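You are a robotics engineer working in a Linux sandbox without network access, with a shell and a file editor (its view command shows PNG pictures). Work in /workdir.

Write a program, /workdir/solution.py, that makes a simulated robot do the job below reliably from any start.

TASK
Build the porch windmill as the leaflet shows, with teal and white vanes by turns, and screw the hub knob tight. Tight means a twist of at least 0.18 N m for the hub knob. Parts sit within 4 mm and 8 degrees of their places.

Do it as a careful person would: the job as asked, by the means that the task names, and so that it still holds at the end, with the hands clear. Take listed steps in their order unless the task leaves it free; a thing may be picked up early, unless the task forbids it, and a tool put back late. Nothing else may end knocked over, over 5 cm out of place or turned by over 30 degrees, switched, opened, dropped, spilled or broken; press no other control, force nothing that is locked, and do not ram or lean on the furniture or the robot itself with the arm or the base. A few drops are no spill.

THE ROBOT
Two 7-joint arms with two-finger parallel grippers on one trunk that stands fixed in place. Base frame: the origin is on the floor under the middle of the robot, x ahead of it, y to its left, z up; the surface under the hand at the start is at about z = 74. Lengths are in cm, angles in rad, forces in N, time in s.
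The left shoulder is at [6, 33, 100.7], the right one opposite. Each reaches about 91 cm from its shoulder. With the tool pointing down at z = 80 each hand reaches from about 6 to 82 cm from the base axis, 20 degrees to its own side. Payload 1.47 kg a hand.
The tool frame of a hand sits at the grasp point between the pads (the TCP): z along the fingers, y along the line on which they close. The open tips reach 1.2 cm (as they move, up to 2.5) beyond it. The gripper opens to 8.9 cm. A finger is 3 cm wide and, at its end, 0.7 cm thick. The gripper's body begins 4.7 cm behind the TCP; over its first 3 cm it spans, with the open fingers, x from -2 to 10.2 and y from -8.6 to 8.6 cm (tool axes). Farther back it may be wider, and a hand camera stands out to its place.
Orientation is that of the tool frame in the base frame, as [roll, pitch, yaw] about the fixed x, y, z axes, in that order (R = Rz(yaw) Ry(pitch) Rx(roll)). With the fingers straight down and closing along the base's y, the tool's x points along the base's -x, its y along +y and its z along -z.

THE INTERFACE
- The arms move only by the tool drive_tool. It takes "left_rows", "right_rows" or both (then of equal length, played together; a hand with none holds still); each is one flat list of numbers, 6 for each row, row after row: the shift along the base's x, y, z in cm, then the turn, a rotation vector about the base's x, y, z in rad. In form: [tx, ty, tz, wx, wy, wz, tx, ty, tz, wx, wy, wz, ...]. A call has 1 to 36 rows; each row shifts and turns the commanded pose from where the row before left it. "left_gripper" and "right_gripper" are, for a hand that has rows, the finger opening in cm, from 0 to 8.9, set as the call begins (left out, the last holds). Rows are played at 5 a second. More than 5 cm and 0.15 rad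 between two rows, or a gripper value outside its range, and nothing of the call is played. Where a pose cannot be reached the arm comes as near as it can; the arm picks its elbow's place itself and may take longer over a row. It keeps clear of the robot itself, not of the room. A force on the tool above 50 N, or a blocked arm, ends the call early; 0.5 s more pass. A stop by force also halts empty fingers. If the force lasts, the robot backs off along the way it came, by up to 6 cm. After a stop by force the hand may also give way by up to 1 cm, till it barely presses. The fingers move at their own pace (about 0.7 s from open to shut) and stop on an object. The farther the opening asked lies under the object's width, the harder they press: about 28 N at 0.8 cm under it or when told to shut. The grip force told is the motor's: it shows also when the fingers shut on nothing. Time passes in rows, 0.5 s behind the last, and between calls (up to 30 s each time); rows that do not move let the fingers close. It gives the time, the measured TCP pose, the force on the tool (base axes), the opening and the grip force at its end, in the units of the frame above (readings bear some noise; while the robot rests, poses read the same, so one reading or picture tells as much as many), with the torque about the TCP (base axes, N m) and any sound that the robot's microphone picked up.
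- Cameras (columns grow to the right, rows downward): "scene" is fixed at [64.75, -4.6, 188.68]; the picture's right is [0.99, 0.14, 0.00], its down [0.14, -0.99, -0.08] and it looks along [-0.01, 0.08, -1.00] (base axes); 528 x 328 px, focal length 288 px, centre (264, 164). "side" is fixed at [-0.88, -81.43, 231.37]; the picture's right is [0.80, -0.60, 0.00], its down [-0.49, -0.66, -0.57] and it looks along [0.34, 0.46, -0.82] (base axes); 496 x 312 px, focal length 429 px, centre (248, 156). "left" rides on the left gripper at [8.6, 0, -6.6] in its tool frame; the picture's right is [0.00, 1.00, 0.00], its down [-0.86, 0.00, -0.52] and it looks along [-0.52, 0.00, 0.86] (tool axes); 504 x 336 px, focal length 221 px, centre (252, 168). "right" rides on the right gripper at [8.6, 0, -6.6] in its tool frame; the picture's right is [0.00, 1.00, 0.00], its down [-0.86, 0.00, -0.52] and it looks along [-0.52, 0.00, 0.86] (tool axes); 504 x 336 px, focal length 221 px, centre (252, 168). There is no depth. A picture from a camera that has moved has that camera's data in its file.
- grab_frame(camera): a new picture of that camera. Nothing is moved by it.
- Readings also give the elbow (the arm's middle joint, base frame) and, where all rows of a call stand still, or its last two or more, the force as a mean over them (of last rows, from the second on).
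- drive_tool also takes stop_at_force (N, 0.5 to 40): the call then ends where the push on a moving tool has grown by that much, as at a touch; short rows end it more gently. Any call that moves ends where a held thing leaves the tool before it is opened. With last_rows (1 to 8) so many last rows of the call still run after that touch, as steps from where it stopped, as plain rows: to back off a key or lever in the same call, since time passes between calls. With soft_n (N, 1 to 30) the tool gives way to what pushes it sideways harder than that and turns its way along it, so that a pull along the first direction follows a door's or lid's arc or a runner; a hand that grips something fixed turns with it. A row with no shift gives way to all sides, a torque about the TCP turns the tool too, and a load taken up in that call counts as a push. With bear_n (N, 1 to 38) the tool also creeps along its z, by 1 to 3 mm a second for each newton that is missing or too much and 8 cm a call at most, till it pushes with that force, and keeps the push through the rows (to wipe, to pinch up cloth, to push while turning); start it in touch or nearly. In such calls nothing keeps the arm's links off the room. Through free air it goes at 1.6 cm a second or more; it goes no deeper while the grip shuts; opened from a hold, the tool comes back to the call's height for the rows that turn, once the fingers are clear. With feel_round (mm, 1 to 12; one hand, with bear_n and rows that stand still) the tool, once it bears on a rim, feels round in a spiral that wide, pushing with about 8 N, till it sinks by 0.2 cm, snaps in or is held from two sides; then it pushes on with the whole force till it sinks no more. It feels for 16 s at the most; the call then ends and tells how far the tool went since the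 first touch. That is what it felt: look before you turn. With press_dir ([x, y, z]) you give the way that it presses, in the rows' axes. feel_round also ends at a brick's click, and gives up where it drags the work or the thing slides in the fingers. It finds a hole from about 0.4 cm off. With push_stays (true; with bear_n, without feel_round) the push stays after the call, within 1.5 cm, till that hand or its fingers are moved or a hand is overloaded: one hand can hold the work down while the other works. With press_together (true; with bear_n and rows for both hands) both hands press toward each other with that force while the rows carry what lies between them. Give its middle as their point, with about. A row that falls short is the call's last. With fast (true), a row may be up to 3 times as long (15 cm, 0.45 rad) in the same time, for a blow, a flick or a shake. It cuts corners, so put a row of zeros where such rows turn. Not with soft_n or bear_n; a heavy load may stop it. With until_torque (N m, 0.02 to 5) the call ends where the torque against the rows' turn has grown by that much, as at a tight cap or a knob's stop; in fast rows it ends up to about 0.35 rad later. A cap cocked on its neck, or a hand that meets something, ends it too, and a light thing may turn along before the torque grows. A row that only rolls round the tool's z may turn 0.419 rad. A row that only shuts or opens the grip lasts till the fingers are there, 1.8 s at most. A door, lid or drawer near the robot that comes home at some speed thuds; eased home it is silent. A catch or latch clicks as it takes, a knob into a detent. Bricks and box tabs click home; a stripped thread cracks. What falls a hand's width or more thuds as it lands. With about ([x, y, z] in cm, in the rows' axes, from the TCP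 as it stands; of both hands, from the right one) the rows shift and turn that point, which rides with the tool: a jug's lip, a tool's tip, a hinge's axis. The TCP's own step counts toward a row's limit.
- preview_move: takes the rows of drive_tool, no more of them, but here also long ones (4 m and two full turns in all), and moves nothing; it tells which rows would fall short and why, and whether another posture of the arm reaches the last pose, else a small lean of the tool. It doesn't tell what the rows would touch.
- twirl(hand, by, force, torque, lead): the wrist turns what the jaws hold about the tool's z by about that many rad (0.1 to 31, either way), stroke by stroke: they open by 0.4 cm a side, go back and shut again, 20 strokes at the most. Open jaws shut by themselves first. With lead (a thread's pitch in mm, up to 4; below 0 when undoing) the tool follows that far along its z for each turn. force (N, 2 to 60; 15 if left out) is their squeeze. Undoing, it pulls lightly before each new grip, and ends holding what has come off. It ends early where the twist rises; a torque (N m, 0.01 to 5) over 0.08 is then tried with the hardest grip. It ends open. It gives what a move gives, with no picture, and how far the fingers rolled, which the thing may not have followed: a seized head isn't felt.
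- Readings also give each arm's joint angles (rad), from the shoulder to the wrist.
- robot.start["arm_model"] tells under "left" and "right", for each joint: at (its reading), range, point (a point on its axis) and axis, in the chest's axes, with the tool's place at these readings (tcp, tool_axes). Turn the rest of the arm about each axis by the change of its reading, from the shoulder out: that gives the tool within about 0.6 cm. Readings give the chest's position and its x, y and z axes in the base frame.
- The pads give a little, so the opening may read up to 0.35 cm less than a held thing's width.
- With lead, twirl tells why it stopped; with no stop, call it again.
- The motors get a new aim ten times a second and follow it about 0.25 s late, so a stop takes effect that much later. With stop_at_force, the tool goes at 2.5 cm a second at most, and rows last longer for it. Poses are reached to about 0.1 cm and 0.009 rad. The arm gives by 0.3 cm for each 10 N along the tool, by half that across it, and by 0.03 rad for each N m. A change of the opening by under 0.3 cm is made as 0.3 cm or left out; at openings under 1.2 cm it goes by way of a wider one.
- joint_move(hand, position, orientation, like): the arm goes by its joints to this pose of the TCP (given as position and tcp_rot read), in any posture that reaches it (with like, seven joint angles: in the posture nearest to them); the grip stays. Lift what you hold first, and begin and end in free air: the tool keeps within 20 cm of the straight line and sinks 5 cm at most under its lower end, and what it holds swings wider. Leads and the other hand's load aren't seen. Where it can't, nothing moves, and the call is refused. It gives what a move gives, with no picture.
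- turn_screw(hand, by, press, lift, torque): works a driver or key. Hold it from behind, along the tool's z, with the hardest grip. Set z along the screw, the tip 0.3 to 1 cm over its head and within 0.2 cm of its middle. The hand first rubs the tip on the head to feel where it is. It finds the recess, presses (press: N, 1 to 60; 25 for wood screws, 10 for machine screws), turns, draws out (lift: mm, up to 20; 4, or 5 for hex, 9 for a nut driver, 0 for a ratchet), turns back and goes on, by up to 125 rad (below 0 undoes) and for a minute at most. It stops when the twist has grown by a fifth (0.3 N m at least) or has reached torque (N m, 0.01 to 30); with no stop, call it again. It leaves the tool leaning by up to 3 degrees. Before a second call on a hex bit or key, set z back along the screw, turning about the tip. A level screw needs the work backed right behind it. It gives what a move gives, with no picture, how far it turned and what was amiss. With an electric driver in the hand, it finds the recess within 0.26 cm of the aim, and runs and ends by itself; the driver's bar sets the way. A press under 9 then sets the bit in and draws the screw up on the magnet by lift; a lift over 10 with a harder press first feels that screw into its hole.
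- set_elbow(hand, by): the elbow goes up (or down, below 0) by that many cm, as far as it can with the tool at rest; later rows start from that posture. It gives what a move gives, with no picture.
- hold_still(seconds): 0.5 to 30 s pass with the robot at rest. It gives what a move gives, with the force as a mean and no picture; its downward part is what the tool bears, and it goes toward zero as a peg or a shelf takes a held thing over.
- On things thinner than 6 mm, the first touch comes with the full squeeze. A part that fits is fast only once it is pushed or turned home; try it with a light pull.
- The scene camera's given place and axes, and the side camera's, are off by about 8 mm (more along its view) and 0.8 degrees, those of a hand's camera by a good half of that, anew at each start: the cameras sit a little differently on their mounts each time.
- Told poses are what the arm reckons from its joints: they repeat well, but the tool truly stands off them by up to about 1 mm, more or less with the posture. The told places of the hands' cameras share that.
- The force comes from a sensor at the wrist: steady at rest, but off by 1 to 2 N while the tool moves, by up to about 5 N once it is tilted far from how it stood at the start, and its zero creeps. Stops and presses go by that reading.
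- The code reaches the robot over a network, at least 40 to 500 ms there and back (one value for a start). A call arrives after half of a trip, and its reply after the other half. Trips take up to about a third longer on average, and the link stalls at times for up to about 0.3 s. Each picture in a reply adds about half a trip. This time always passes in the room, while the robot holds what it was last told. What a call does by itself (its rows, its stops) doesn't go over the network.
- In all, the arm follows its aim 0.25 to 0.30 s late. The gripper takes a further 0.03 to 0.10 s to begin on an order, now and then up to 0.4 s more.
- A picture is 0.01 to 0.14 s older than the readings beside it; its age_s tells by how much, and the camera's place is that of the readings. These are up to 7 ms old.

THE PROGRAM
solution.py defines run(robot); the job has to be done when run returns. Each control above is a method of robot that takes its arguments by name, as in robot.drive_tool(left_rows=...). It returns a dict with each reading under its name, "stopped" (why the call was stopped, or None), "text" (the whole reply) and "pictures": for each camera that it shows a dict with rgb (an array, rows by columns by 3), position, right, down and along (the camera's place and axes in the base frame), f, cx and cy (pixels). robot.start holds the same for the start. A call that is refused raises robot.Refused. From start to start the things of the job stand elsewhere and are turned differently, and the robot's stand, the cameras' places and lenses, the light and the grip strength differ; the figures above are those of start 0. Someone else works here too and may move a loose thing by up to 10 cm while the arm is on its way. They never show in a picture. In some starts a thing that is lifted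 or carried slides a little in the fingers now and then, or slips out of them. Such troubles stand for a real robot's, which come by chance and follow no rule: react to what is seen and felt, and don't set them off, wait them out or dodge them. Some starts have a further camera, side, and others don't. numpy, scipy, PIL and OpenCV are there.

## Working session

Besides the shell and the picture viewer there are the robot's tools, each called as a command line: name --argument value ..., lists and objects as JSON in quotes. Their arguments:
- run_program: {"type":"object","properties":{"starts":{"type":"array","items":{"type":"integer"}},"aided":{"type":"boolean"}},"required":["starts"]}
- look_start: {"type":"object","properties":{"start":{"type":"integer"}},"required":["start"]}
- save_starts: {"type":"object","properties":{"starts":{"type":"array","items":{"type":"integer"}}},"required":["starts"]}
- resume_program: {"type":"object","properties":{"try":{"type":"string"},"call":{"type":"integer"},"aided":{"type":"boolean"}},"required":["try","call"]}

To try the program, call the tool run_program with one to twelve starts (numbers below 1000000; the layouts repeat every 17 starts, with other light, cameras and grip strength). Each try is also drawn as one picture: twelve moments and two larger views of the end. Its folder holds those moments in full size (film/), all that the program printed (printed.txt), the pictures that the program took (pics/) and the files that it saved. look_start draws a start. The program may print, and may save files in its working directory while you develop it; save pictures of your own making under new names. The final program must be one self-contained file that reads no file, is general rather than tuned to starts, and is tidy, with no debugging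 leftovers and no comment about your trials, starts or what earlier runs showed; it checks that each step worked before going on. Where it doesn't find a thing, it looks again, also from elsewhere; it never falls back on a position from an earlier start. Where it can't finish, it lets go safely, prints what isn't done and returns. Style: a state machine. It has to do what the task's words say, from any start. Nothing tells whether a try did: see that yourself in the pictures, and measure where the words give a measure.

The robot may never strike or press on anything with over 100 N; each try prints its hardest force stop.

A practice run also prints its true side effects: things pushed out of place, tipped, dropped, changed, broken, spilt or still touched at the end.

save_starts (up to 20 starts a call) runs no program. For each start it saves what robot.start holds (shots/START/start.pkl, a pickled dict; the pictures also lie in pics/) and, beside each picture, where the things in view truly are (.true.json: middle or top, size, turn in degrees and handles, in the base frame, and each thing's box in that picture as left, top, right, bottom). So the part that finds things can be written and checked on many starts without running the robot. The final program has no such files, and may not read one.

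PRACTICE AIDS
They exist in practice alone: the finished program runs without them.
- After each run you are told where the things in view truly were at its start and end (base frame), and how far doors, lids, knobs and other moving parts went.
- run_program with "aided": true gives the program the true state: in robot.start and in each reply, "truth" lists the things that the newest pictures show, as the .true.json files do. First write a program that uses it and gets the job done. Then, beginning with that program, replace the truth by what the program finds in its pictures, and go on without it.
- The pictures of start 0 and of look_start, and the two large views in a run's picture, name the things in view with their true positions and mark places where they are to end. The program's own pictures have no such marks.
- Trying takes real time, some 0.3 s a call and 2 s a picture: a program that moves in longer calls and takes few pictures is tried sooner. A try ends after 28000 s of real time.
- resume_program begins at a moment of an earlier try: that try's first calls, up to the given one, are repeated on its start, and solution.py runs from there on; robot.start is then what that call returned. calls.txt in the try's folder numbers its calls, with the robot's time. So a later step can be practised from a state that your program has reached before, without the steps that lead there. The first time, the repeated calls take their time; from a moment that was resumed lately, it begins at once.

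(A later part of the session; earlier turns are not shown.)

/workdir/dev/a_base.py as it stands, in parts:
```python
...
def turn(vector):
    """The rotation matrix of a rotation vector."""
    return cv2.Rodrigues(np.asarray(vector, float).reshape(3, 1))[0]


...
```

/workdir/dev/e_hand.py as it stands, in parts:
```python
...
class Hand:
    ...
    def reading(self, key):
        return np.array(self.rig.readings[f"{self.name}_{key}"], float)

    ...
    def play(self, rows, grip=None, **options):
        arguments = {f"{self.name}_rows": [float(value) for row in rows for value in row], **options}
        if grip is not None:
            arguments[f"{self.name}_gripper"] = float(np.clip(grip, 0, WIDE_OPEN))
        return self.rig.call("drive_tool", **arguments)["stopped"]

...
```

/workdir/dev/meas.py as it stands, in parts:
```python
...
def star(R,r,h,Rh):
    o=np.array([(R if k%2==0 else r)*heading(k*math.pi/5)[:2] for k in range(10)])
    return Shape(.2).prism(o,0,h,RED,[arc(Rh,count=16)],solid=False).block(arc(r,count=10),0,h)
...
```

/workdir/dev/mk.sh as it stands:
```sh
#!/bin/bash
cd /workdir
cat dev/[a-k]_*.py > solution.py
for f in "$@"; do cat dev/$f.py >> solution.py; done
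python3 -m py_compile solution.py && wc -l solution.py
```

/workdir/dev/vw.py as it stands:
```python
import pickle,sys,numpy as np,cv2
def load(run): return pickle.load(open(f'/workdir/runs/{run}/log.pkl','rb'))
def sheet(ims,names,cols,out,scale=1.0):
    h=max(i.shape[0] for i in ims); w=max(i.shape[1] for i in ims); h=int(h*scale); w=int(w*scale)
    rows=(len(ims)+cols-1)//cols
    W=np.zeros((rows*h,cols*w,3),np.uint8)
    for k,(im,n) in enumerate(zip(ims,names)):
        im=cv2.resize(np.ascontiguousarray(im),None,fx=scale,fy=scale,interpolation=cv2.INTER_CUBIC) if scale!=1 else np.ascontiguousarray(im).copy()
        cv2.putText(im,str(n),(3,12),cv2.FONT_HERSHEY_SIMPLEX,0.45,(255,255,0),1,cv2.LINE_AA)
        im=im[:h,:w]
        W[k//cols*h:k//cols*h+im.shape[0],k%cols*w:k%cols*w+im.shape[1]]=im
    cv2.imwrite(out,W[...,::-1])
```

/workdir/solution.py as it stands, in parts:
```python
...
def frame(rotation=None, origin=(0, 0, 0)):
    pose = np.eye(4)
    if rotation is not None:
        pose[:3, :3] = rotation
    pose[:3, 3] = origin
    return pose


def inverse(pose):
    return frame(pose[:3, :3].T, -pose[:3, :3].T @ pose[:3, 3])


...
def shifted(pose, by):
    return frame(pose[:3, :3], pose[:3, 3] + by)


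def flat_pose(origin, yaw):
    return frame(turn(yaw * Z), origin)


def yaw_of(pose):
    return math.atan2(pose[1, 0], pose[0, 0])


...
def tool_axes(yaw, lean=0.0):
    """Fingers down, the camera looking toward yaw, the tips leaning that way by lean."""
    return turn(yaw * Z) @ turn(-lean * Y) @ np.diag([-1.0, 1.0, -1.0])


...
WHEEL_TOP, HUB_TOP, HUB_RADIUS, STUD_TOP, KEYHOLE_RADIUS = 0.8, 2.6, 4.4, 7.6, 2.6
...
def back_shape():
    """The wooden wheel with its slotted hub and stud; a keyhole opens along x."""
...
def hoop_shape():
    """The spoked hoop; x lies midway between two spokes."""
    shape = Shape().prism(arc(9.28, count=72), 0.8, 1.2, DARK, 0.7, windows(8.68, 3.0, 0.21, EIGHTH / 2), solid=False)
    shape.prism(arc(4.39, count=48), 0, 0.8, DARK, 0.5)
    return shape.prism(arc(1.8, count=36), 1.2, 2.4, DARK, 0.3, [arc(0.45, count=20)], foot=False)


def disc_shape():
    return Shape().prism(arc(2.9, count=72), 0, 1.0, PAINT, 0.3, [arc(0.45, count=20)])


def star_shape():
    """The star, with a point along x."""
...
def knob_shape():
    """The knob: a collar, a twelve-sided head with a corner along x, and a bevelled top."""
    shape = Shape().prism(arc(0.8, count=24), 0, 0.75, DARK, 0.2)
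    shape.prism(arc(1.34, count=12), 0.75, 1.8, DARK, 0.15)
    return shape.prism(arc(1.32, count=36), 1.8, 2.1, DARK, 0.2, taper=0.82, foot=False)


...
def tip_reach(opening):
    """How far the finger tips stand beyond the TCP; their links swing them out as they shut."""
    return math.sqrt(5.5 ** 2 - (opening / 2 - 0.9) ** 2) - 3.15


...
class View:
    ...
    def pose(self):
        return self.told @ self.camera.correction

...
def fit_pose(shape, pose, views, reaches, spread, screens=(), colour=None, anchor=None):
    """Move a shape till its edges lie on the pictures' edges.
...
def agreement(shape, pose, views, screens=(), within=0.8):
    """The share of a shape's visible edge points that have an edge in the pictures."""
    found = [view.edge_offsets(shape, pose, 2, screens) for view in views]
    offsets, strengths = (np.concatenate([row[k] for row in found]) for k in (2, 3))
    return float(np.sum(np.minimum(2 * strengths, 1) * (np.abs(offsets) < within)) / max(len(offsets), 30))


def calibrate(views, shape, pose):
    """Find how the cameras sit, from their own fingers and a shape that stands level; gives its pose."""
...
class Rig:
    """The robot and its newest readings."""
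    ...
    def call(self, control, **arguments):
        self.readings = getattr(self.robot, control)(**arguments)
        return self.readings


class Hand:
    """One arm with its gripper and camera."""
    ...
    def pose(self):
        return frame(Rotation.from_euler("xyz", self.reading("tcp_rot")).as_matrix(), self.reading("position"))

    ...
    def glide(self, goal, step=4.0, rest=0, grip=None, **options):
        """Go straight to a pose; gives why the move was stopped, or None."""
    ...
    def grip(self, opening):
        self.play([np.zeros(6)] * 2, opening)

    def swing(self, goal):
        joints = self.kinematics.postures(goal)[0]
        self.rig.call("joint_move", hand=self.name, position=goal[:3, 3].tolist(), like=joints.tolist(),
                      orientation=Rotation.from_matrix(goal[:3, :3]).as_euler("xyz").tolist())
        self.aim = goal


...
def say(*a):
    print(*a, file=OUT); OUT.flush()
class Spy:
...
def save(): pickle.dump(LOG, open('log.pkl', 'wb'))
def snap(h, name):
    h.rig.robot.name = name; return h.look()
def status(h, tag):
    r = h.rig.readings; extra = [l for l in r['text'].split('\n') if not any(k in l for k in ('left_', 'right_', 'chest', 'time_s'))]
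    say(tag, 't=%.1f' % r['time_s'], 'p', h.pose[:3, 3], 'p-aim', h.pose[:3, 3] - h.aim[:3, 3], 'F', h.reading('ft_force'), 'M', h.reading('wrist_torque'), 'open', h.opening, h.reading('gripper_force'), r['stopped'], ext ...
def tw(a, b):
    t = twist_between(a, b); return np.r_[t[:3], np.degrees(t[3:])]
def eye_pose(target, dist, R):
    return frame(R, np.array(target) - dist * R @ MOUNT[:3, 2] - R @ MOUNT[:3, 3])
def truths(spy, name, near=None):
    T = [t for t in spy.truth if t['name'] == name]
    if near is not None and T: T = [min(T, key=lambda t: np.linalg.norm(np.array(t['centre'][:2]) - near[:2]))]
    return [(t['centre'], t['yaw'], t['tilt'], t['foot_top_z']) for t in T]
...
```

```bash
cd /workdir && cat runs/006_start0/out.txt; cat > dev/s1.py <<'E'
exec(open('/workdir/dev/env.py').read())
L=load(sys.argv[1]); idx=eval(sys.argv[2]) if len(sys.argv)>2 else range(len(L)); L=[L[i] for i in idx]
sheet([e['pic']['rgb'] for e in L],[e['name'] for e in L],int(sys.argv[3]) if len(sys.argv)>3 else 4,'/workdir/tmp/a.png',float(sys.argv[4]) if len(sys.argv)>4 else 1.0)
E
python3 dev/s1.py 006_start0 "range(2,14)" 4 0.9
```

```text
back [63.463  2.116 74.918] -0.006051261303321413 [ 0.089 -0.211  0.046 -0.135  0.071  0.398]
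vane [50.074 22.177 74.931] -0.0057646652289351525 0.895915150642395
down t=23.9 p [52.78 22.17 78.07] p-aim [0.015 0.015 0.038] F [0.1 0.3 0.1] M [-0.04  0.02  0.  ] open 2.6 0.0 None ["left joints allow a turn about the tool's z of: [0.873, -6.283]"]
shut t=25.4 p [52.78 22.16 78.09] p-aim [0.015 0.005 0.058] F [0.3 0.3 0.3] M [-0.05  0.04  0.  ] open 1.33 27.4 None ["left joints allow a turn about the tool's z of: [0.873, -6.283]"]
up t=27.3 p [52.77 22.17 90.03] p-aim [ 0.005  0.015 -0.002] F [ 0.  -0.2 -0.5] M [0.03 0.02 0.  ] open 1.33 27.9 None ["left joints allow a turn about the tool's z of: [0.175, -5.934]"]
hold [-0.026  0.019  0.033  0.348  0.65  -0.085] 0.7586206793785095 tool-aim [ 0.033  0.075  0.009 -0.054 -0.129 -0.064]
hover 7 hold [-0.125  0.001  0.014  0.058 -0.706 -0.044] back [-0.018  0.005  0.032  0.026 -0.023  0.016] tool-aim [-0.078  0.018 -0.041  0.042 -0.011  0.06 ] 0.6202203035354614 0.9447919130325317
hover 4.5 hold [-0.033 -0.007  0.056 -0.152 -0.248 -0.032] back [-0.017 -0.005 -0.003  0.011 -0.014  0.02 ] tool-aim [-0.055  0.01   0.032  0.047  0.01   0.046] 0.6844773292541504 0.9141885042190552
hover 2.4 hold [-0.001  0.003  0.046  0.024 -0.162 -0.236] back [-0.011 -0.017 -0.034  0.011 -0.003 -0.004] tool-aim [-0.076  0.017  0.051  0.044 -0.001  0.065] 0.6677663326263428 0.8933416604995728
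above t=36.7 p [63.52  7.34 81.02] p-aim [ 0.039 -0.049  0.044] F [ 0.2  0.1 -0.3] M [-0.02  0.04  0.  ] open 1.27 27.6 None ["left joints allow a turn about the tool's z of: [2.269, -4.712]"]
in1.9 t=38.2 p [63.53  7.34 80.68] p-aim [ 0.049 -0.049  0.004] F [-0.1 -0.2 -0.1] M [ 0.03 -0.01  0.  ] open 1.27 28.0 None ["left joints allow a turn about the tool's z of: [2.269, -4.712]"]
   z over seat 1.9036428252340585
in1.6 t=39.9 p [63.48  7.39 80.32] p-aim [-0.001  0.001 -0.056] F [ 0.  -0.7 -0.7] M [-0.03  0.    0.  ] open 1.27 27.7 None ["left joints allow a turn about the tool's z of: [2.269, -4.712]"]
   z over seat 1.5436428252340448
in1.3 t=41.4 p [63.5   7.41 80.12] p-aim [0.019 0.021 0.044] F [ 0.2 -0.2 -0.5] M [ 0.02 -0.01  0.01] open 1.27 27.6 None ["left joints allow a turn about the tool's z of: [2.269, -4.712]"]
   z over seat 1.3436428252340562
in1.1 t=42.9 p [63.52  7.37 80.03] p-aim [ 0.039 -0.019  0.154] F [-0.2  0.   1.8] M [0.01 0.01 0.  ] open 1.27 28.1 None ["left joints allow a turn about the tool's z of: [2.269, -4.712]"]
   z over seat 1.2536428252340528
[ 0.005  0.015  1.193 -0.07   0.065 -0.044] [([63.5, 10.3, 78.2], 90.0, 1, [76.8, 79.7])]
open t=44.4 p [63.55  7.38 80.02] p-aim [ 0.069 -0.009  0.144] F [ 0.9 -0.2  2.2] M [0.04 0.01 0.01] open 2.2 0.1 None ["left joints allow a turn about the tool's z of: [2.269, -4.712]"]
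[([63.8, 10.2, 77.0], 87.0, 0, [75.7, 78.4])]
[([63.8, 10.2, 77.1], 87.0, 0, [75.7, 78.4])]
vane [50.217 41.594 74.895] -0.012867804379298806 0.12033190578222275
down t=60.6 p [52.93 41.56 77.96] p-aim [-0.002  0.001 -0.016] F [-0.1  0.  -0.2] M [0.01 0.   0.  ] open 2.6 0.1 None ["left joints allow a turn about the tool's z of: [6.283, -0.873]"]
shut t=61.9 p [52.93 41.56 77.96] p-aim [-0.002  0.001 -0.016] F [-0.1 -0.1 -0.2] M [ 0.02  0.   -0.01] open 0.0 22.7 None ["left joints allow a turn about the tool's z of: [6.283, -0.873]"]
up t=63.9 p [53.   41.6  90.01] p-aim [0.068 0.041 0.034] F [0.1 0.2 0. ] M [-0.02  0.03  0.  ] open 0.0 22.7 None ["left joints allow a turn about the tool's z of: [5.934, -0.175]"]
hold [-0.012  0.083  0.106 -0.43  -0.125  0.405] 0.13333334028720856 tool-aim [-0.02   0.069 -0.011 -0.054 -0.051 -0.158]
hover 7 hold [ 0.081  0.009 -0.13  -0.011  1.336  0.065] back [ 0.     0.031  0.016  0.011 -0.057  0.002] tool-aim [-0.046 -0.059  0.015  0.02   0.052 -0.019] 0.15329183638095856 0.8929586410522461
hover 4.5 hold [ 0.015 -0.08  -0.049  0.33   0.215 -0.   ] back [-0.014  0.021 -0.013 -0.006 -0.044  0.027] tool-aim [-0.057 -0.076  0.033  0.009  0.046 -0.032] 0.10528495907783508 0.8721226453781128
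hover 2.4 hold [-0.015 -0.013 -0.013  0.038 -0.03   0.002] back [-0.003  0.025 -0.006  0.01  -0.052 -0.014] tool-aim [-0.046 -0.061 -0.015  0.023  0.055 -0.008] 0.0974392220377922 0.8702332377433777
above t=73.9 p [58.13  2.3  80.91] p-aim [-0.01   0.002  0.022] F [ 0.1 -0.3  0. ] M [ 0.07  0.02 -0.01] open 0.0 22.2 None ["left joints allow a turn about the tool's z of: [4.014, -2.967]"]
in1.9 t=75.4 p [58.14  2.27 80.63] p-aim [ 0.    -0.028  0.042] F [0.2 0.1 0.1] M [0.01 0.05 0.  ] open 0.0 22.5 None ["left joints allow a turn about the tool's z of: [4.014, -2.967]"]
   z over seat 1.9419366876143442
in1.6 t=77.1 p [58.12  2.29 80.3 ] p-aim [-0.02  -0.008  0.012] F [0.2 0.2 0.2] M [-0.02  0.05 -0.01] open 0.0 22.7 None ["left joints allow a turn about the tool's z of: [4.014, -2.967]"]
   z over seat 1.611936687614346
in1.3 t=78.6 p [58.14  2.27 80.01] p-aim [ 0.    -0.028  0.022] F [-0.2  0.2  0.1] M [-0.02 -0.01  0.  ] open 0.0 22.4 None ["left joints allow a turn about the tool's z of: [4.014, -2.967]"]
   z over seat 1.321936687614354
in1.1 t=80.1 p [58.18  2.26 79.93] p-aim [ 0.04  -0.038  0.142] F [-0.1  0.1  1.9] M [0.04 0.02 0.  ] open 0.0 22.3 None ["left joints allow a turn about the tool's z of: [4.014, -2.967]"]
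   z over seat 1.2419366876143556
[ 0.003 -0.028  1.201 -0.005  0.111  0.032] [([63.8, 10.2, 77.0], 87.0, 0, [75.7, 78.4])]
open t=82.1 p [58.13  2.15 79.97] p-aim [-0.01  -0.148  0.182] F [ 0.5 -1.9  2.9] M [ 0.03  0.04 -0.03] open 2.2 0.0 None ["left joints allow a turn about the tool's z of: [4.014, -2.967]"]
[([63.8, 10.2, 77.0], 87.0, 0, [75.7, 78.4])]
[([63.8, 10.2, 77.1], 87.0, 0, [75.7, 78.4])]
```

View /workdir/tmp/a.png

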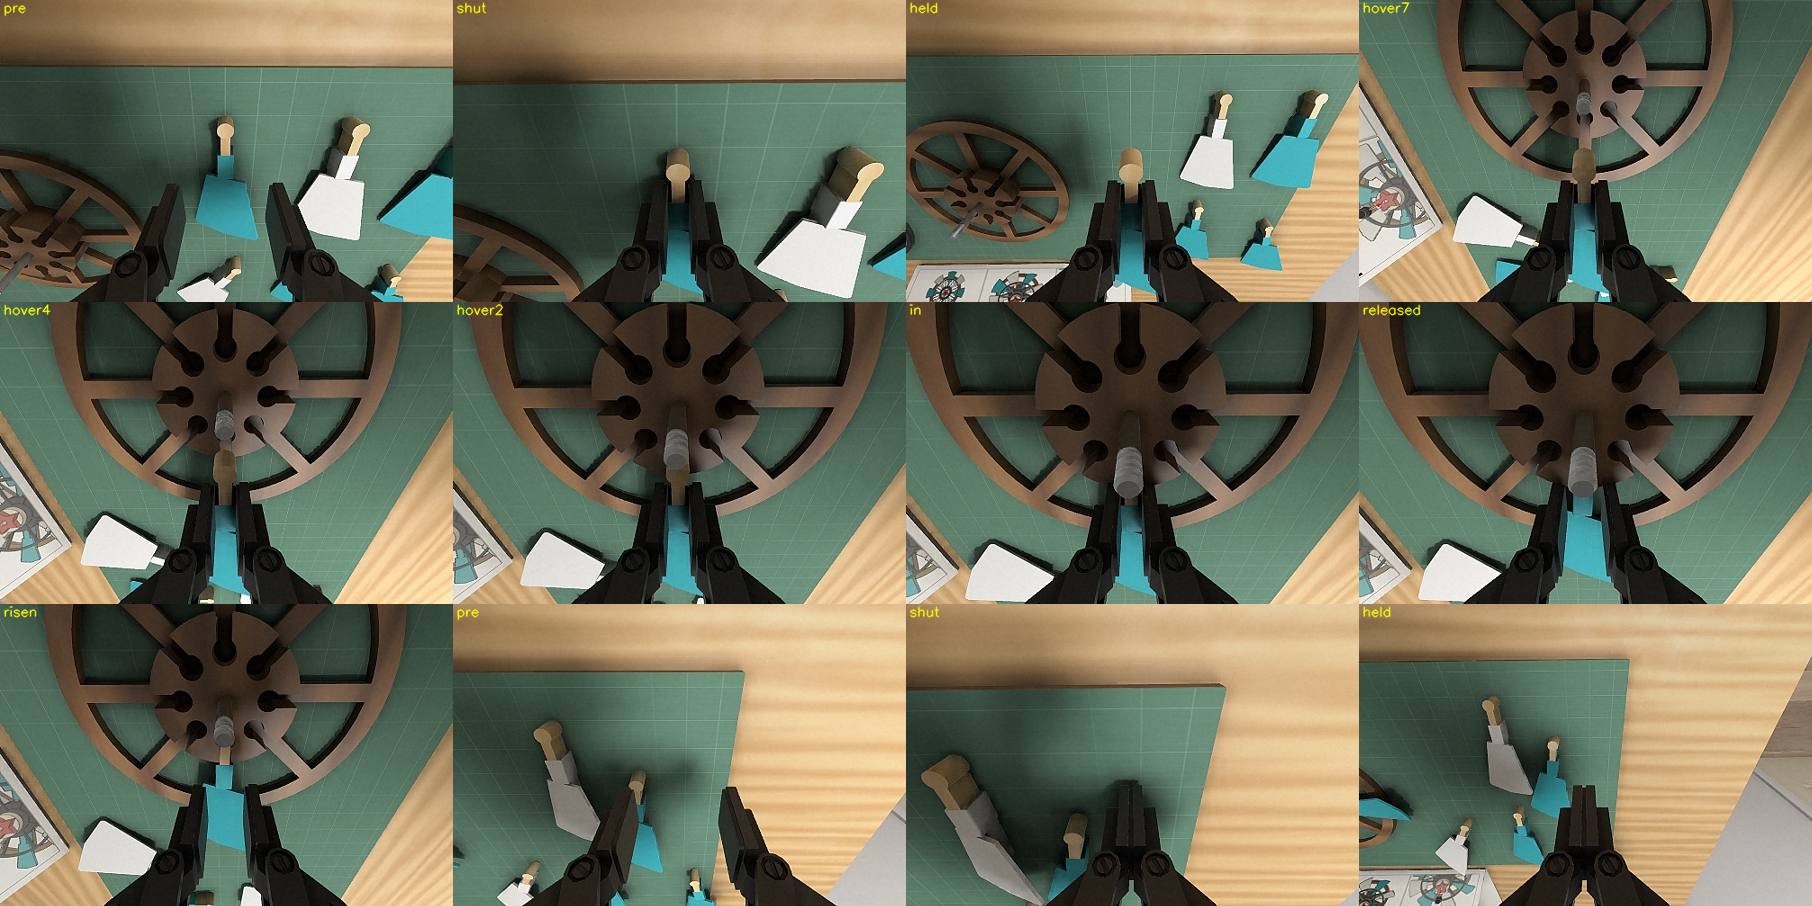

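```bash
cd /workdir
cat > dev/x2.py <<'E'
def run(robot):
    robot = Spy(robot)
    try: go(robot)
    finally: save()
def go(robot):
    rig = Rig(robot); L = Hand(rig, 'left'); R = Hand(rig, 'right'); D = math.radians
    B = back_shape()
    L.swing(frame(tool_axes(math.pi), [40, 45, 100]))
    vs = []
    for yaw in (180, -90):
        R.swing(eye_pose([63.5, 2.1, 76], 24, tool_axes(D(yaw), D(-10)))); R.glide(R.aim, rest=2); vs.append(snap(R, 'cal%d' % yaw))
    back = calibrate(vs, B, flat_pose([63.5, 2.1, 74.9], 0)); say('back', back[:3, 3], yaw_of(back), tw(np.eye(4), R.camera.correction))
    SP = [.3, .3, .1, .02, .02, .05]
    for name, S, xy, yaw, tip, w, zseat, gy in (('spoked hoop', hoop_shape(), (69.5, -23), 0, 1.45, 3.6, 2.6, D(180)), ('hub disc', disc_shape(), (80, -37.5), 0, .25, 5.8, 5.0, D(90)),
            ('barn star', star_shape(), (67.3, -38.9), 0, .25, 5.2, 6.0, D(90)), ('hub knob', knob_shape(), (58.1, -39.4), 0, .5, 2.6, 6.9, D(90))):
        GR = frame(tool_axes(gy), [0, 0, tip + tip_reach(w) + .15])
        V = flat_pose([*xy, 74.9], yaw)
        R.swing(shifted(V @ GR, 12 * Z)); R.glide(shifted(V @ GR, 6 * Z), rest=2, grip=8.9); v = snap(R, 'pre')
        t = truths(robot, name)[0]; say(name, t)
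        if np.linalg.norm(np.array(t[0][:2]) - xy) > .5:
            V = flat_pose([*t[0][:2], t[3][0]], yaw); R.glide(shifted(V @ GR, 6 * Z), rest=2); v = snap(R, 'pre2')
        fits = [fit_pose(S, V @ flat_pose([0, 0, 0], a), [v], (6, 4, 3, 2, 2), [.3, .3, .03, .02, .02, .3]) for a in np.arange(6) * {'barn star': D(12), 'spoked hoop': D(7.5)}.get(name, D(5))]
        V = max(fits, key=lambda p: agreement(S, p, [v])); say('  fit', V[:3, 3], math.degrees(yaw_of(V)), agreement(S, V, [v]))
        if name == 'hub disc': V = flat_pose(V[:3, 3], 0)
        R.grip(w + 1.6); R.glide(V @ GR, step=1.0, rest=1, stop_at_force=8); status(R, '  down')
        R.grip(0.0); status(R, '  shut'); v = snap(R, 'shut')
        R.glide(shifted(R.aim, 12 * Z), rest=2); status(R, '  up'); v = snap(R, 'held')
        H = fit_pose(S, v.tool @ inverse(GR), [v], (8, 5, 3, 2, 2), [.3, .3, .3, .03, .03, .05]); hold = inverse(v.tool) @ H
        say('  hold', tw(inverse(GR), hold), agreement(S, H, [v]), 'tool-aim', tw(R.aim, v.tool), truths(robot, name))
        seat = back @ frame(None, [0, 0, zseat]); goal = seat @ inverse(hold); over = STUD_TOP - zseat
        R.swing(shifted(goal, (over + 4) * Z)); R.glide(shifted(goal, (over + .5) * Z), rest=2); v = snap(R, 'hover')
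        H = fit_pose(S, v.tool @ hold, [v], (3, 2, 2), [.3, .3, .3, .03, .03, .05]); say('  hover', tw(v.tool @ hold, H), 'off seat', tw(seat, H))
        s = R.glide(shifted(goal, -.3 * Z), step=.3, rest=1, stop_at_force=5); status(R, '  in'); say('     z over seat', R.pose[2, 3] - goal[2, 3])
        v = snap(R, 'in'); say('  ', tw(seat, v.tool @ hold), truths(robot, name))
        if name == 'hub knob':
            for k in range(6):
                rep = rig.call('twirl', hand='right', by=6.28, force=15, torque=.25, lead=1.25); R.aim = R.pose; status(R, 'twirl')
                v = snap(R, 'tw'); say('  ', truths(robot, name), truths(robot, 'windmill back'), truths(robot, 'barn star'), truths(robot, 'spoked hoop'))
                if rep['stopped']: break
        R.grip(w + 1.5); R.glide(shifted(R.aim, 8 * Z), rest=2); v = snap(R, 'risen'); say('  ', truths(robot, name))
E
dev/mk.sh x_lib x2
```

```text
656 solution.py
```

run_program --starts '[0]' --aided true

```text
start 0: the program crashed; ended at 38 s after 24 calls; force stops 0; side effects: none; picture: runs/007_start0/film.png
truly, at the start (base frame, cm): windmill back middle [63.5, 2.1, 78.7], turned -90.0 degrees; windmill vane middle [55.6, 22.1, 76.3], turned 0.0 degrees; windmill vane middle [73.3, 20.5, 76.3], turned -31.0 degrees; windmill vane middle [55.7, 31.8, 76.3], turned 0.0 degrees; windmill vane middle [71.7, 31.7, 76.3], turned 0.0 degrees; windmill vane middle [55.7, 41.5, 76.3], turned 0.0 degrees; windmill vane middle [75.9, 44.4, 76.3], turned 12.0 degrees; windmill vane middle [51.3, -19.3, 76.3], turned -90.0 degrees; windmill vane middle [49.2, -39.8, 76.3], turned -65.0 degrees; spoked hoop middle [69.5, -23.0, 76.1], turned -90.0 degrees; hub disc middle [80.0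, -37.5, 75.4], turned 176.0 degrees; barn star middle [67.3, -38.9, 75.3], turned 88.0 degrees; hub knob middle [58.1, -39.4, 76.0], turned 28.0 degrees; project board middle [63.5, 2.1, 74.4], turned -90.0 degrees
truly, at the end (base frame, cm): windmill back middle [63.5, 2.1, 78.7], turned -90.0 degrees; windmill vane middle [55.6, 22.1, 76.3], turned 0.0 degrees; windmill vane middle [73.3, 20.5, 76.3], turned -31.0 degrees; windmill vane middle [55.7, 31.8, 76.3], turned 0.0 degrees; windmill vane middle [71.7, 31.7, 76.3], turned 0.0 degrees; windmill vane middle [55.7, 41.5, 76.3], turned 0.0 degrees; windmill vane middle [75.9, 44.4, 76.3], turned 12.0 degrees; windmill vane middle [51.3, -19.3, 76.3], turned -90.0 degrees; windmill vane middle [49.2, -39.8, 76.3], turned -65.0 degrees; spoked hoop middle [63.5, 2.1, 78.7], turned -90.0 degrees; hub disc middle [80.0, -37.5, 75.4], turned 176.0 degrees; barn star middle [67.3, -38.9, 75.3], turned 88.0 degrees; hub knob middle [58.1, -39.4, 76.0], turned 28.0 degrees; project board middle [63.5, 2.1, 74.4], turned -90.0 degrees; porch windmill leaflet middle [92.8, 0.5, 87.3], turned -90.0 degrees
Traceback (most recent call last):
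  File "solution.py", line 619, in run
    try: go(robot)
         ~~^^^^^^^
  File "solution.py", line 634, in go
    R.swing(shifted(V @ GR, 12 * Z)); R.glide(shifted(V @ GR, 6 * Z), rest=2, grip=8.9); v = snap(R, 'pre')
    ~~~~~~~^^^^^^^^^^^^^^^^^^^^^^^^^
  File "solution.py", line 578, in swing
    joints = self.kinematics.postures(goal)[0]
             ~~~~~~~~~~~~~~~~~~~~~~~~~~~~~~^^^
IndexError: list index out of range
```

```bash
cd /workdir && cat runs/007_start0/out.txt | cut -c1-220; python3 - <<'E'
s=open('/workdir/dev/x2.py').read()
s=s.replace("GR = frame(tool_axes(gy), [0, 0, tip + tip_reach(w) + .15])","""GR = frame(tool_axes(gy), [0, 0, tip + tip_reach(w) + .15])
        if name == 'hub disc': GR = frame(tool_axes(D(180), D(-14)), [0, 0, tip + .35]) @ frame(None, [0, 0, -tip_reach(w) - .15])""")
open('/workdir/dev/x2.py','w').write(s)
E
dev/mk.sh x_lib x2
```

```text
back [63.459  2.135 74.994] -0.007380850401084847 [-0.377 -0.205 -0.154  0.817 -0.265  0.43 ]
spoked hoop ([69.5, -23.0, 76.1], -90.0, 0, [74.9, 77.3])
  fit [ 69.48  -22.914  75.006] -0.3999251280967856 0.6215788722038269
  down t=22.8 p [ 69.51 -22.95  78.91] p-aim [ 0.036 -0.029  0.029] F [-0.4  0.2 -0.2] M [-0.03 -0.06  0.  ] open 5.2 0.0 None ["right joints allow a turn about the tool's z of: [3.316, -3.665]"]
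  shut t=24.3 p [ 69.52 -22.95  78.91] p-aim [ 0.046 -0.029  0.029] F [-0.3 -0.3  0. ] M [ 0.02 -0.04  0.  ] open 3.6 28.0 None ["right joints allow a turn about the tool's z of: [3.316, -3.665]"]
  up t=26.2 p [ 69.52 -22.91  90.94] p-aim [0.046 0.011 0.059] F [-0.2 -0.4 -1. ] M [ 0.05 -0.02  0.01] open 3.6 27.5 None ["right joints allow a turn about the tool's z of: [3.142, -3.491]"]
  hold [-0.005 -0.007 -0.053 -0.176  0.036 -0.09 ] 0.5896373391151428 tool-aim [ 0.025 -0.041 -0.045 -0.011  0.068 -0.08 ] [([69.5, -22.9, 88.1], -90.0, 0, [86.9, 89.3])]
  hover [ 0.     0.003  0.003  0.049  0.004 -0.02 ] off seat [-0.046  0.031  5.548 -0.007 -0.109 -0.013]
  in t=34.2 p [63.49  2.11 81.5 ] p-aim [0. 0. 0.] F [0.2 0.  0.3] M [-0.02  0.06 -0.01] open 3.6 27.5 stopped in row 21 (right hand): the force on the tool changed by as much as was asked; the commanded pose now lies on
     z over seat -0.02289104320163915
   [-0.022  0.012 -0.009 -0.072 -0.136  0.029] [([63.5, 2.1, 78.7], -90.0, 0, [77.5, 79.9])]
   [([63.5, 2.1, 78.7], -90.0, 0, [77.5, 79.9])]
657 solution.py
```

run_program --starts '[0]' --aided true

```text
start 0: the program ran to its end; ended at 281 s after 87 calls; force stops 0; side effects: none; picture: runs/008_start0/film.png
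truly, at the start (base frame, cm): windmill back middle [63.5, 2.1, 78.7], turned -90.0 degrees; windmill vane middle [55.6, 22.1, 76.3], turned 0.0 degrees; windmill vane middle [73.3, 20.5, 76.3], turned -31.0 degrees; windmill vane middle [55.7, 31.8, 76.3], turned 0.0 degrees; windmill vane middle [71.7, 31.7, 76.3], turned 0.0 degrees; windmill vane middle [55.7, 41.5, 76.3], turned 0.0 degrees; windmill vane middle [75.9, 44.4, 76.3], turned 12.0 degrees; windmill vane middle [51.3, -19.3, 76.3], turned -90.0 degrees; windmill vane middle [49.2, -39.8, 76.3], turned -65.0 degrees; spoked hoop middle [69.5, -23.0, 76.1], turned -90.0 degrees; hub disc middle [80.0, -37.5, 75.4], turned 176.0 degrees; barn star middle [67.3, -38.9, 75.3], turned 88.0 degrees; hub knob middle [58.1, -39.4, 76.0], turned 28.0 degrees; project board middle [63.5, 2.1, 74.4], turned -90.0 degrees
truly, at the end (base frame, cm): windmill back middle [63.1, 1.5, 78.7], turned -61.0 degrees; windmill vane middle [55.6, 22.1, 76.3], turned 0.0 degrees; windmill vane middle [73.3, 20.5, 76.3], turned -31.0 degrees; windmill vane middle [55.7, 31.8, 76.3], turned 0.0 degrees; windmill vane middle [71.7, 31.7, 76.3], turned 0.0 degrees; windmill vane middle [55.8, 41.5, 76.3], turned 0.0 degrees; windmill vane middle [76.0, 44.4, 76.3], turned 12.0 degrees; windmill vane middle [51.3, -19.3, 76.3], turned -90.0 degrees; windmill vane middle [49.2, -39.8, 76.3], turned -65.0 degrees; spoked hoop middle [63.1, 1.5, 78.7], turned -61.0 degrees; hub disc middle [63.1, 1.6, 80.4], turned -155.0 degrees; barn star middle [62.8, 1.6, 81.3], turned 82.0 degrees; hub knob middle [63.1, 1.5, 82.9], turned 3.0 degrees; project board middle [63.5, 2.1, 74.4], turned -90.0 degrees; porch windmill leaflet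 middle [92.8, 0.5, 87.3], turned -90.0 degrees
```

```bash
cd /workdir && tail -n +11 runs/008_start0/out.txt | sed 's/"right joints allow[^"]*"//' | cut -c1-520; python3 dev/s1.py 008_start0 "[2,4,5,6,8,10,11,12,14,16,17,18,20,22,23,24,25,-1]" 4 0.8
```

```text
   [ 0.031  0.111  3.403  0.101 -0.097  0.043] [([63.5, 2.2, 82.1], -90.0, 0, [80.9, 83.3])]
   [([63.5, 2.0, 78.7], -90.0, 0, [77.5, 79.9])]
hub disc ([80.0, -37.5, 75.4], 176.0, 0, [74.9, 75.9])
  fit [ 79.912 -37.497  74.942] -0.0012578198382104699 0.97826087474823
  down t=45.8 p [ 79.45 -37.43  77.65] p-aim [0.052 0.067 0.048] F [-0.3 -0.1 -0.1] M [ 0.02 -0.05  0.  ] open 7.4 0.0 None []
  shut t=47.6 p [ 79.45 -37.43  77.66] p-aim [0.052 0.067 0.058] F [-0.4  0.1 -0.2] M [ 0.02 -0.06  0.  ] open 5.8 27.9 None []
  up t=49.6 p [ 79.42 -37.49  89.64] p-aim [0.022 0.007 0.038] F [-0.1  0.1 -0.2] M [-0.01 -0.02 -0.01] open 5.8 27.8 None []
  hold [ 0.087  0.002  0.033  0.002 -0.677 -0.   ] 0.7305870652198792 tool-aim [ 0.033 -0.087 -0.047 -0.075  0.006 -0.204] [([80.0, -37.5, 87.4], 176.0, 0, [86.9, 87.9])]
  hover [-0.022  0.    -0.035  0.014  0.336 -0.   ] off seat [-0.053  0.042  3.096  0.113  0.421 -0.078]
  in t=56.4 p [62.93  2.16 82.64] p-aim [0.037 0.028 0.314] F [-1.4 -0.6  3.4] M [-0.06 -0.06 -0.02] open 5.8 27.9 None []
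     z over seat 0.014030952903056004
   [ 0.023  0.059  0.037  0.019 -0.038 -0.098] [([63.5, 2.1, 80.4], 175.0, 0, [79.9, 80.9])]
   [([63.5, 2.1, 80.4], 175.0, 0, [79.9, 80.9])]
barn star ([67.3, -38.9, 75.3], 88.0, 0, [74.9, 75.8])
  fit [ 67.553 -38.742  74.927] 33.99509807529144 1.0
  down t=68.2 p [ 67.53 -38.75  77.38] p-aim [-0.019  0.016 -0.028] F [-0.2  0.  -0.4] M [ 0.   -0.03  0.  ] open 6.76 0.1 None []
  shut t=69.7 p [ 67.54 -38.75  77.39] p-aim [-0.009  0.016 -0.018] F [-0.1 -0.1 -0.3] M [ 0.02 -0.02  0.  ] open 5.12 27.6 None []
  up t=71.7 p [ 67.54 -38.73  89.45] p-aim [-0.009  0.036  0.042] F [-0.3 -0.2 -0.5] M [ 0.02 -0.05  0.  ] open 5.12 28.1 None []
  hold [-0.329 -0.075  0.021 -0.361  0.705 -0.829] 0.9202942848205566 tool-aim [-0.095 -0.006 -0.076 -0.04   0.115  0.137] [([67.1, -39.0, 87.4], 87.0, 0, [86.9, 87.8])]
  hover [ 0.007 -0.027  0.025  0.028  0.029  0.159] off seat [-0.026 -0.01   2.189  0.209 -0.259  0.106]
  in t=78.2 p [63.79  2.21 83.42] p-aim [0.029 0.018 0.264] F [-1.4 -0.5  3.5] M [-0.06  0.05  0.  ] open 5.12 28.0 None []
     z over seat -0.03618024528897479
   [ 0.02   0.077  0.014  0.18  -0.254 -0.049] [([63.3, 2.3, 81.4], 53.0, 1, [80.9, 81.9])]
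   [([63.3, 2.3, 81.3], 53.0, 0, [80.9, 81.8])]
hub knob ([58.1, -39.4, 76.0], 28.0, 0, [74.9, 77.0])
  fit [ 58.042 -39.326  74.898] 24.122723278736128 0.6632143259048462
  down t=91.8 p [ 58.08 -39.3   77.88] p-aim [ 0.021  0.05  -0.003] F [-0.3 -0.1 -0.3] M [ 0.02 -0.04  0.01] open 4.16 0.1 None []
  shut t=93.1 p [ 58.08 -39.3   77.89] p-aim [0.021 0.05  0.007] F [-0.4 -0.1 -0.3] M [ 0.03 -0.06  0.  ] open 2.68 28.2 None []
  up t=95.0 p [ 58.03 -39.32  89.88] p-aim [-0.029  0.03  -0.003] F [-0.2 -0.2 -0.4] M [ 0.04 -0.04  0.  ] open 2.68 28.0 None []
  hold [ 0.002 -0.013 -0.073  1.539 -0.311  1.626] 0.7006339430809021 tool-aim [-0.104  0.039 -0.038  0.01  -0.056  0.065] [([58.1, -39.4, 88.0], 28.0, 0, [86.9, 89.0])]
  hover [-0.03  -0.006  0.03   0.365  0.751  0.917] off seat [-0.09   0.028  1.34   0.567  0.922  0.949]
  in t=100.7 p [63.48  2.22 85.4 ] p-aim [0. 0. 0.] F [-0.3 -0.2  0.5] M [ 0.04 -0.05  0.  ] open 2.68 28.0 stopped in row 5 (right hand): the force on the tool changed by as much as was asked; the commanded pose now lies on the row's line, as far along as the tool got [, "stopped in row 5 (right hand): the force on the tool changed by as much as was asked; the commanded pose now lies on the row's line, as far along as the tool got"]
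     z over seat 0.45074871258339044
   [-0.055  0.039  0.485  0.172  0.16   0.012] [([63.5, 2.1, 83.5], 2.0, 0, [82.4, 84.6])]
twirl t=128.0 p [63.4   2.1  85.27] p-aim [0. 0. 0.] F [-0.3  0.3 -0.3] M [-0.04 -0.05  0.01] open 4.04 0.0 None ['fingers rolled: 6.283', 'strokes: 3']
   [([63.4, 2.0, 83.4], 4.0, 0, [82.3, 84.4])] [([63.4, 2.0, 78.7], -92.0, 0, [74.9, 82.5])] [([63.2, 2.2, 81.3], 51.0, 0, [80.9, 81.8])] [([63.4, 2.0, 78.7], -92.0, 0, [77.5, 79.9])]
twirl t=155.0 p [63.3   2.06 85.12] p-aim [0. 0. 0.] F [ 0.1 -0.7 -0.3] M [0.11 0.01 0.  ] open 4.04 0.2 None ['fingers rolled: 6.283', 'strokes: 3']
   [([63.3, 2.0, 83.2], 8.0, 0, [82.2, 84.3])] [([63.3, 2.0, 78.7], -96.0, 0, [74.9, 82.5])] [([63.1, 2.2, 81.3], 48.0, 0, [80.9, 81.8])] [([63.3, 1.9, 78.7], -95.0, 0, [77.5, 79.9])]
twirl t=182.6 p [63.38  1.86 84.98] p-aim [0. 0. 0.] F [ 0.1 -0.5 -0.8] M [0.07 0.01 0.  ] open 4.0 0.1 None ['fingers rolled: 6.283', 'strokes: 3']
   [([63.3, 1.8, 83.1], 11.0, 0, [82.0, 84.2])] [([63.3, 1.8, 78.7], -97.0, 0, [74.9, 82.5])] [([63.1, 2.1, 81.3], 46.0, 0, [80.9, 81.8])] [([63.3, 1.8, 78.7], -97.0, 0, [77.5, 79.9])]
twirl t=210.2 p [63.31  1.78 84.93] p-aim [0. 0. 0.] F [ 0.1 -0.8 -0.3] M [0.13 0.01 0.  ] open 3.93 0.1 None ['fingers rolled: 6.283', 'strokes: 3']
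   [([63.2, 1.8, 83.0], 12.0, 0, [81.9, 84.1])] [([63.2, 1.8, 78.7], -99.0, 0, [74.9, 82.5])] [([63.0, 2.1, 81.3], 44.0, 0, [80.9, 81.8])] [([63.2, 1.8, 78.7], -99.0, 0, [77.5, 79.9])]
twirl t=237.6 p [63.11  1.77 84.86] p-aim [0. 0. 0.] F [-0.1 -0.5 -0.2] M [ 0.08 -0.02  0.  ] open 3.93 0.0 None ['fingers rolled: 6.283', 'strokes: 3']
   [([63.1, 1.8, 82.9], 12.0, 0, [81.8, 84.0])] [([63.1, 1.8, 78.7], -101.0, 0, [74.9, 82.5])] [([62.9, 2.0, 81.3], 42.0, 0, [80.9, 81.8])] [([63.0, 1.7, 78.7], -101.0, 0, [77.5, 79.9])]
twirl t=277.2 p [63.09  1.78 84.7 ] p-aim [0. 0. 0.] F [-0.2 -0.5 -0.6] M [ 0.08 -0.03  0.01] open 3.96 0.0 None ['fingers rolled: 6.283', 'strokes: 5']
   [([63.1, 1.5, 82.9], 3.0, 0, [81.8, 83.9])] [([63.1, 1.5, 78.7], -61.0, 0, [74.9, 82.5])] [([62.8, 1.6, 81.3], 82.0, 0, [80.9, 81.8])] [([63.1, 1.5, 78.7], -61.0, 0, [77.5, 79.9])]
   [([63.1, 1.5, 82.9], 3.0, 0, [81.8, 83.9])]
```

View /workdir/tmp/a.png

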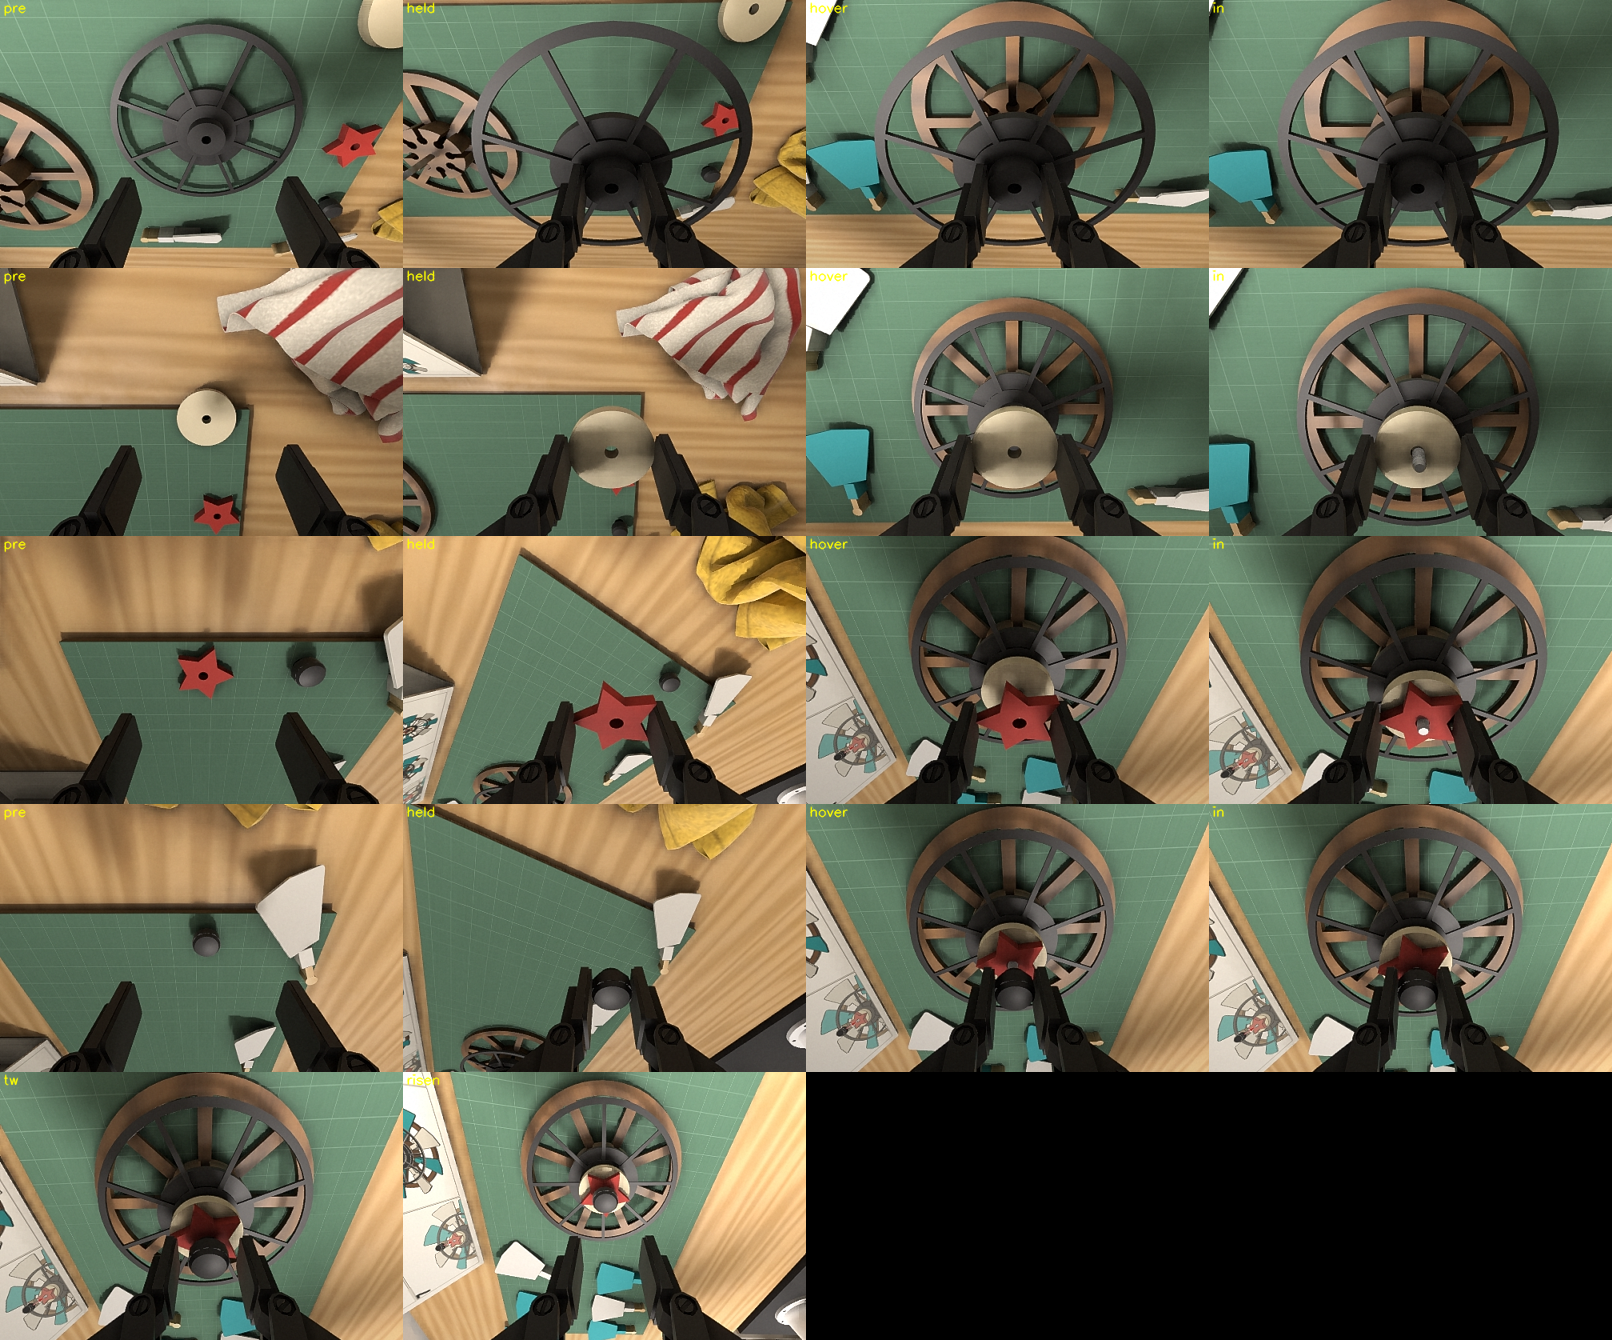

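```bash
cd /workdir && head -n 10 runs/008_start0/out.txt | sed 's/"right joints allow[^"]*"//' | cut -c1-220 | tail -5; grep -n "twirl" runs/008_start0/calls.txt | head -3
cat > dev/x3.py <<'E'
def run(robot):
    robot = Spy(robot)
    try: go(robot)
    finally: save()
def go(robot):
    class K: pass
    global Kinematics
    say(list(robot.start.keys()))
    if 'arm_model' not in robot.start: Kinematics = lambda *a: None
    rig = Rig(robot); R = Hand(rig, 'right')
    def tell(tag):
        status(R, tag); v = snap(R, tag); say('  yaw', math.degrees(yaw_of(v.tool)), v.tool[:3, 3], truths(robot, 'hub knob'), truths(robot, 'windmill back'), truths(robot, 'barn star'))
    tell('begin')
    for k in range(14):
        q = R.reading('joint angles'); say('q', q)
        a = 3.0
        s = R.play([[0, 0, 0, 0, 0, -a / 10]] * 10, bear_n=10, until_torque=.25); R.aim = R.pose; tell('turned')
        if s: break
        R.grip(3.8)
        R.play([[0, 0, 0, 0, 0, a / 8]] * 8); R.grip(0); R.aim = R.pose; status(R, 'back')
    rig.call('hold_still', seconds=1); status(R, 'rest')
    R.grip(3.8); tell('open'); R.glide(shifted(R.aim, 8 * Z), rest=2); tell('risen')
E
dev/mk.sh x_lib x3
```

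```text
  up t=26.4 p [ 69.49 -22.97  90.91] p-aim [ 0.002 -0.054  0.023] F [-0.2 -0.2 -0.8] M [ 0.03 -0.03  0.01] open 3.6 27.8 None []
  hold [ 0.004 -0.001 -0.047 -0.047 -0.152  0.087] 0.5867151021957397 tool-aim [-0.036 -0.016 -0.035  0.098 -0.114  0.089] [([69.5, -23.0, 88.1], -90.0, 0, [86.9, 89.3])]
  hover [ 0.     0.001  0.002  0.024  0.038 -0.003] off seat [ 0.008  0.073  5.508  0.149 -0.039  0.07 ]
  in t=33.9 p [63.51  2.18 84.86] p-aim [0. 0. 0.] F [ 0.5 -0.3  0.4] M [0.03 0.08 0.01] open 3.6 28.5 stopped in row 10 (right hand): the force on the tool changed by as much as was asked; the commanded pose now lies on
     z over seat 3.344738385764984
73:73 128.0 s twirl
75:75 155.0 s twirl
77:77 182.6 s twirl
638 solution.py
```

resume_program --try "008_start0" --call 71 --aided true

```text
start 0: the program ran to its end; ended at 108 s after 8 calls; force stops 1, the hardest at 94 N; side effects: none; picture: runs/009_start0/film.png
truly, at the start (base frame, cm): windmill back middle [63.5, 2.1, 78.7], turned -90.0 degrees; windmill vane middle [55.6, 22.1, 76.3], turned 0.0 degrees; windmill vane middle [73.3, 20.5, 76.3], turned -31.0 degrees; windmill vane middle [55.7, 31.8, 76.3], turned 0.0 degrees; windmill vane middle [71.7, 31.7, 76.3], turned 0.0 degrees; windmill vane middle [55.7, 41.5, 76.3], turned 0.0 degrees; windmill vane middle [75.9, 44.4, 76.3], turned 12.0 degrees; windmill vane middle [51.3, -19.3, 76.3], turned -90.0 degrees; windmill vane middle [49.2, -39.8, 76.3], turned -65.0 degrees; spoked hoop middle [69.5, -23.0, 76.1], turned -90.0 degrees; hub disc middle [80.0, -37.5, 75.4], turned 176.0 degrees; barn star middle [67.3, -38.9, 75.3], turned 88.0 degrees; hub knob middle [58.1, -39.4, 76.0], turned 28.0 degrees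; project board middle [63.5, 2.1, 74.4], turned -90.0 degrees
truly, at the end (base frame, cm): windmill back middle [63.2, 2.2, 78.7], turned -91.0 degrees; windmill vane middle [55.6, 22.1, 76.3], turned 0.0 degrees; windmill vane middle [73.3, 20.5, 76.3], turned -31.0 degrees; windmill vane middle [55.7, 31.8, 76.3], turned 0.0 degrees; windmill vane middle [71.7, 31.7, 76.3], turned 0.0 degrees; windmill vane middle [55.8, 41.5, 76.3], turned 0.0 degrees; windmill vane middle [75.9, 44.4, 76.3], turned 12.0 degrees; windmill vane middle [51.3, -19.3, 76.3], turned -90.0 degrees; windmill vane middle [49.2, -39.8, 76.3], turned -65.0 degrees; spoked hoop middle [63.3, 2.2, 78.7], turned -91.0 degrees; hub disc middle [63.3, 2.3, 80.4], turned 175.0 degrees; barn star middle [63.1, 2.4, 81.3], turned 53.0 degrees; hub knob middle [63.2, 2.2, 83.5], turned -52.0 degrees; project board middle [63.5, 2.1, 74.4], turned -90.0 degrees; porch windmill leaflet middle [92.8, 0.5, 87.3], turned -90.0 degrees
```

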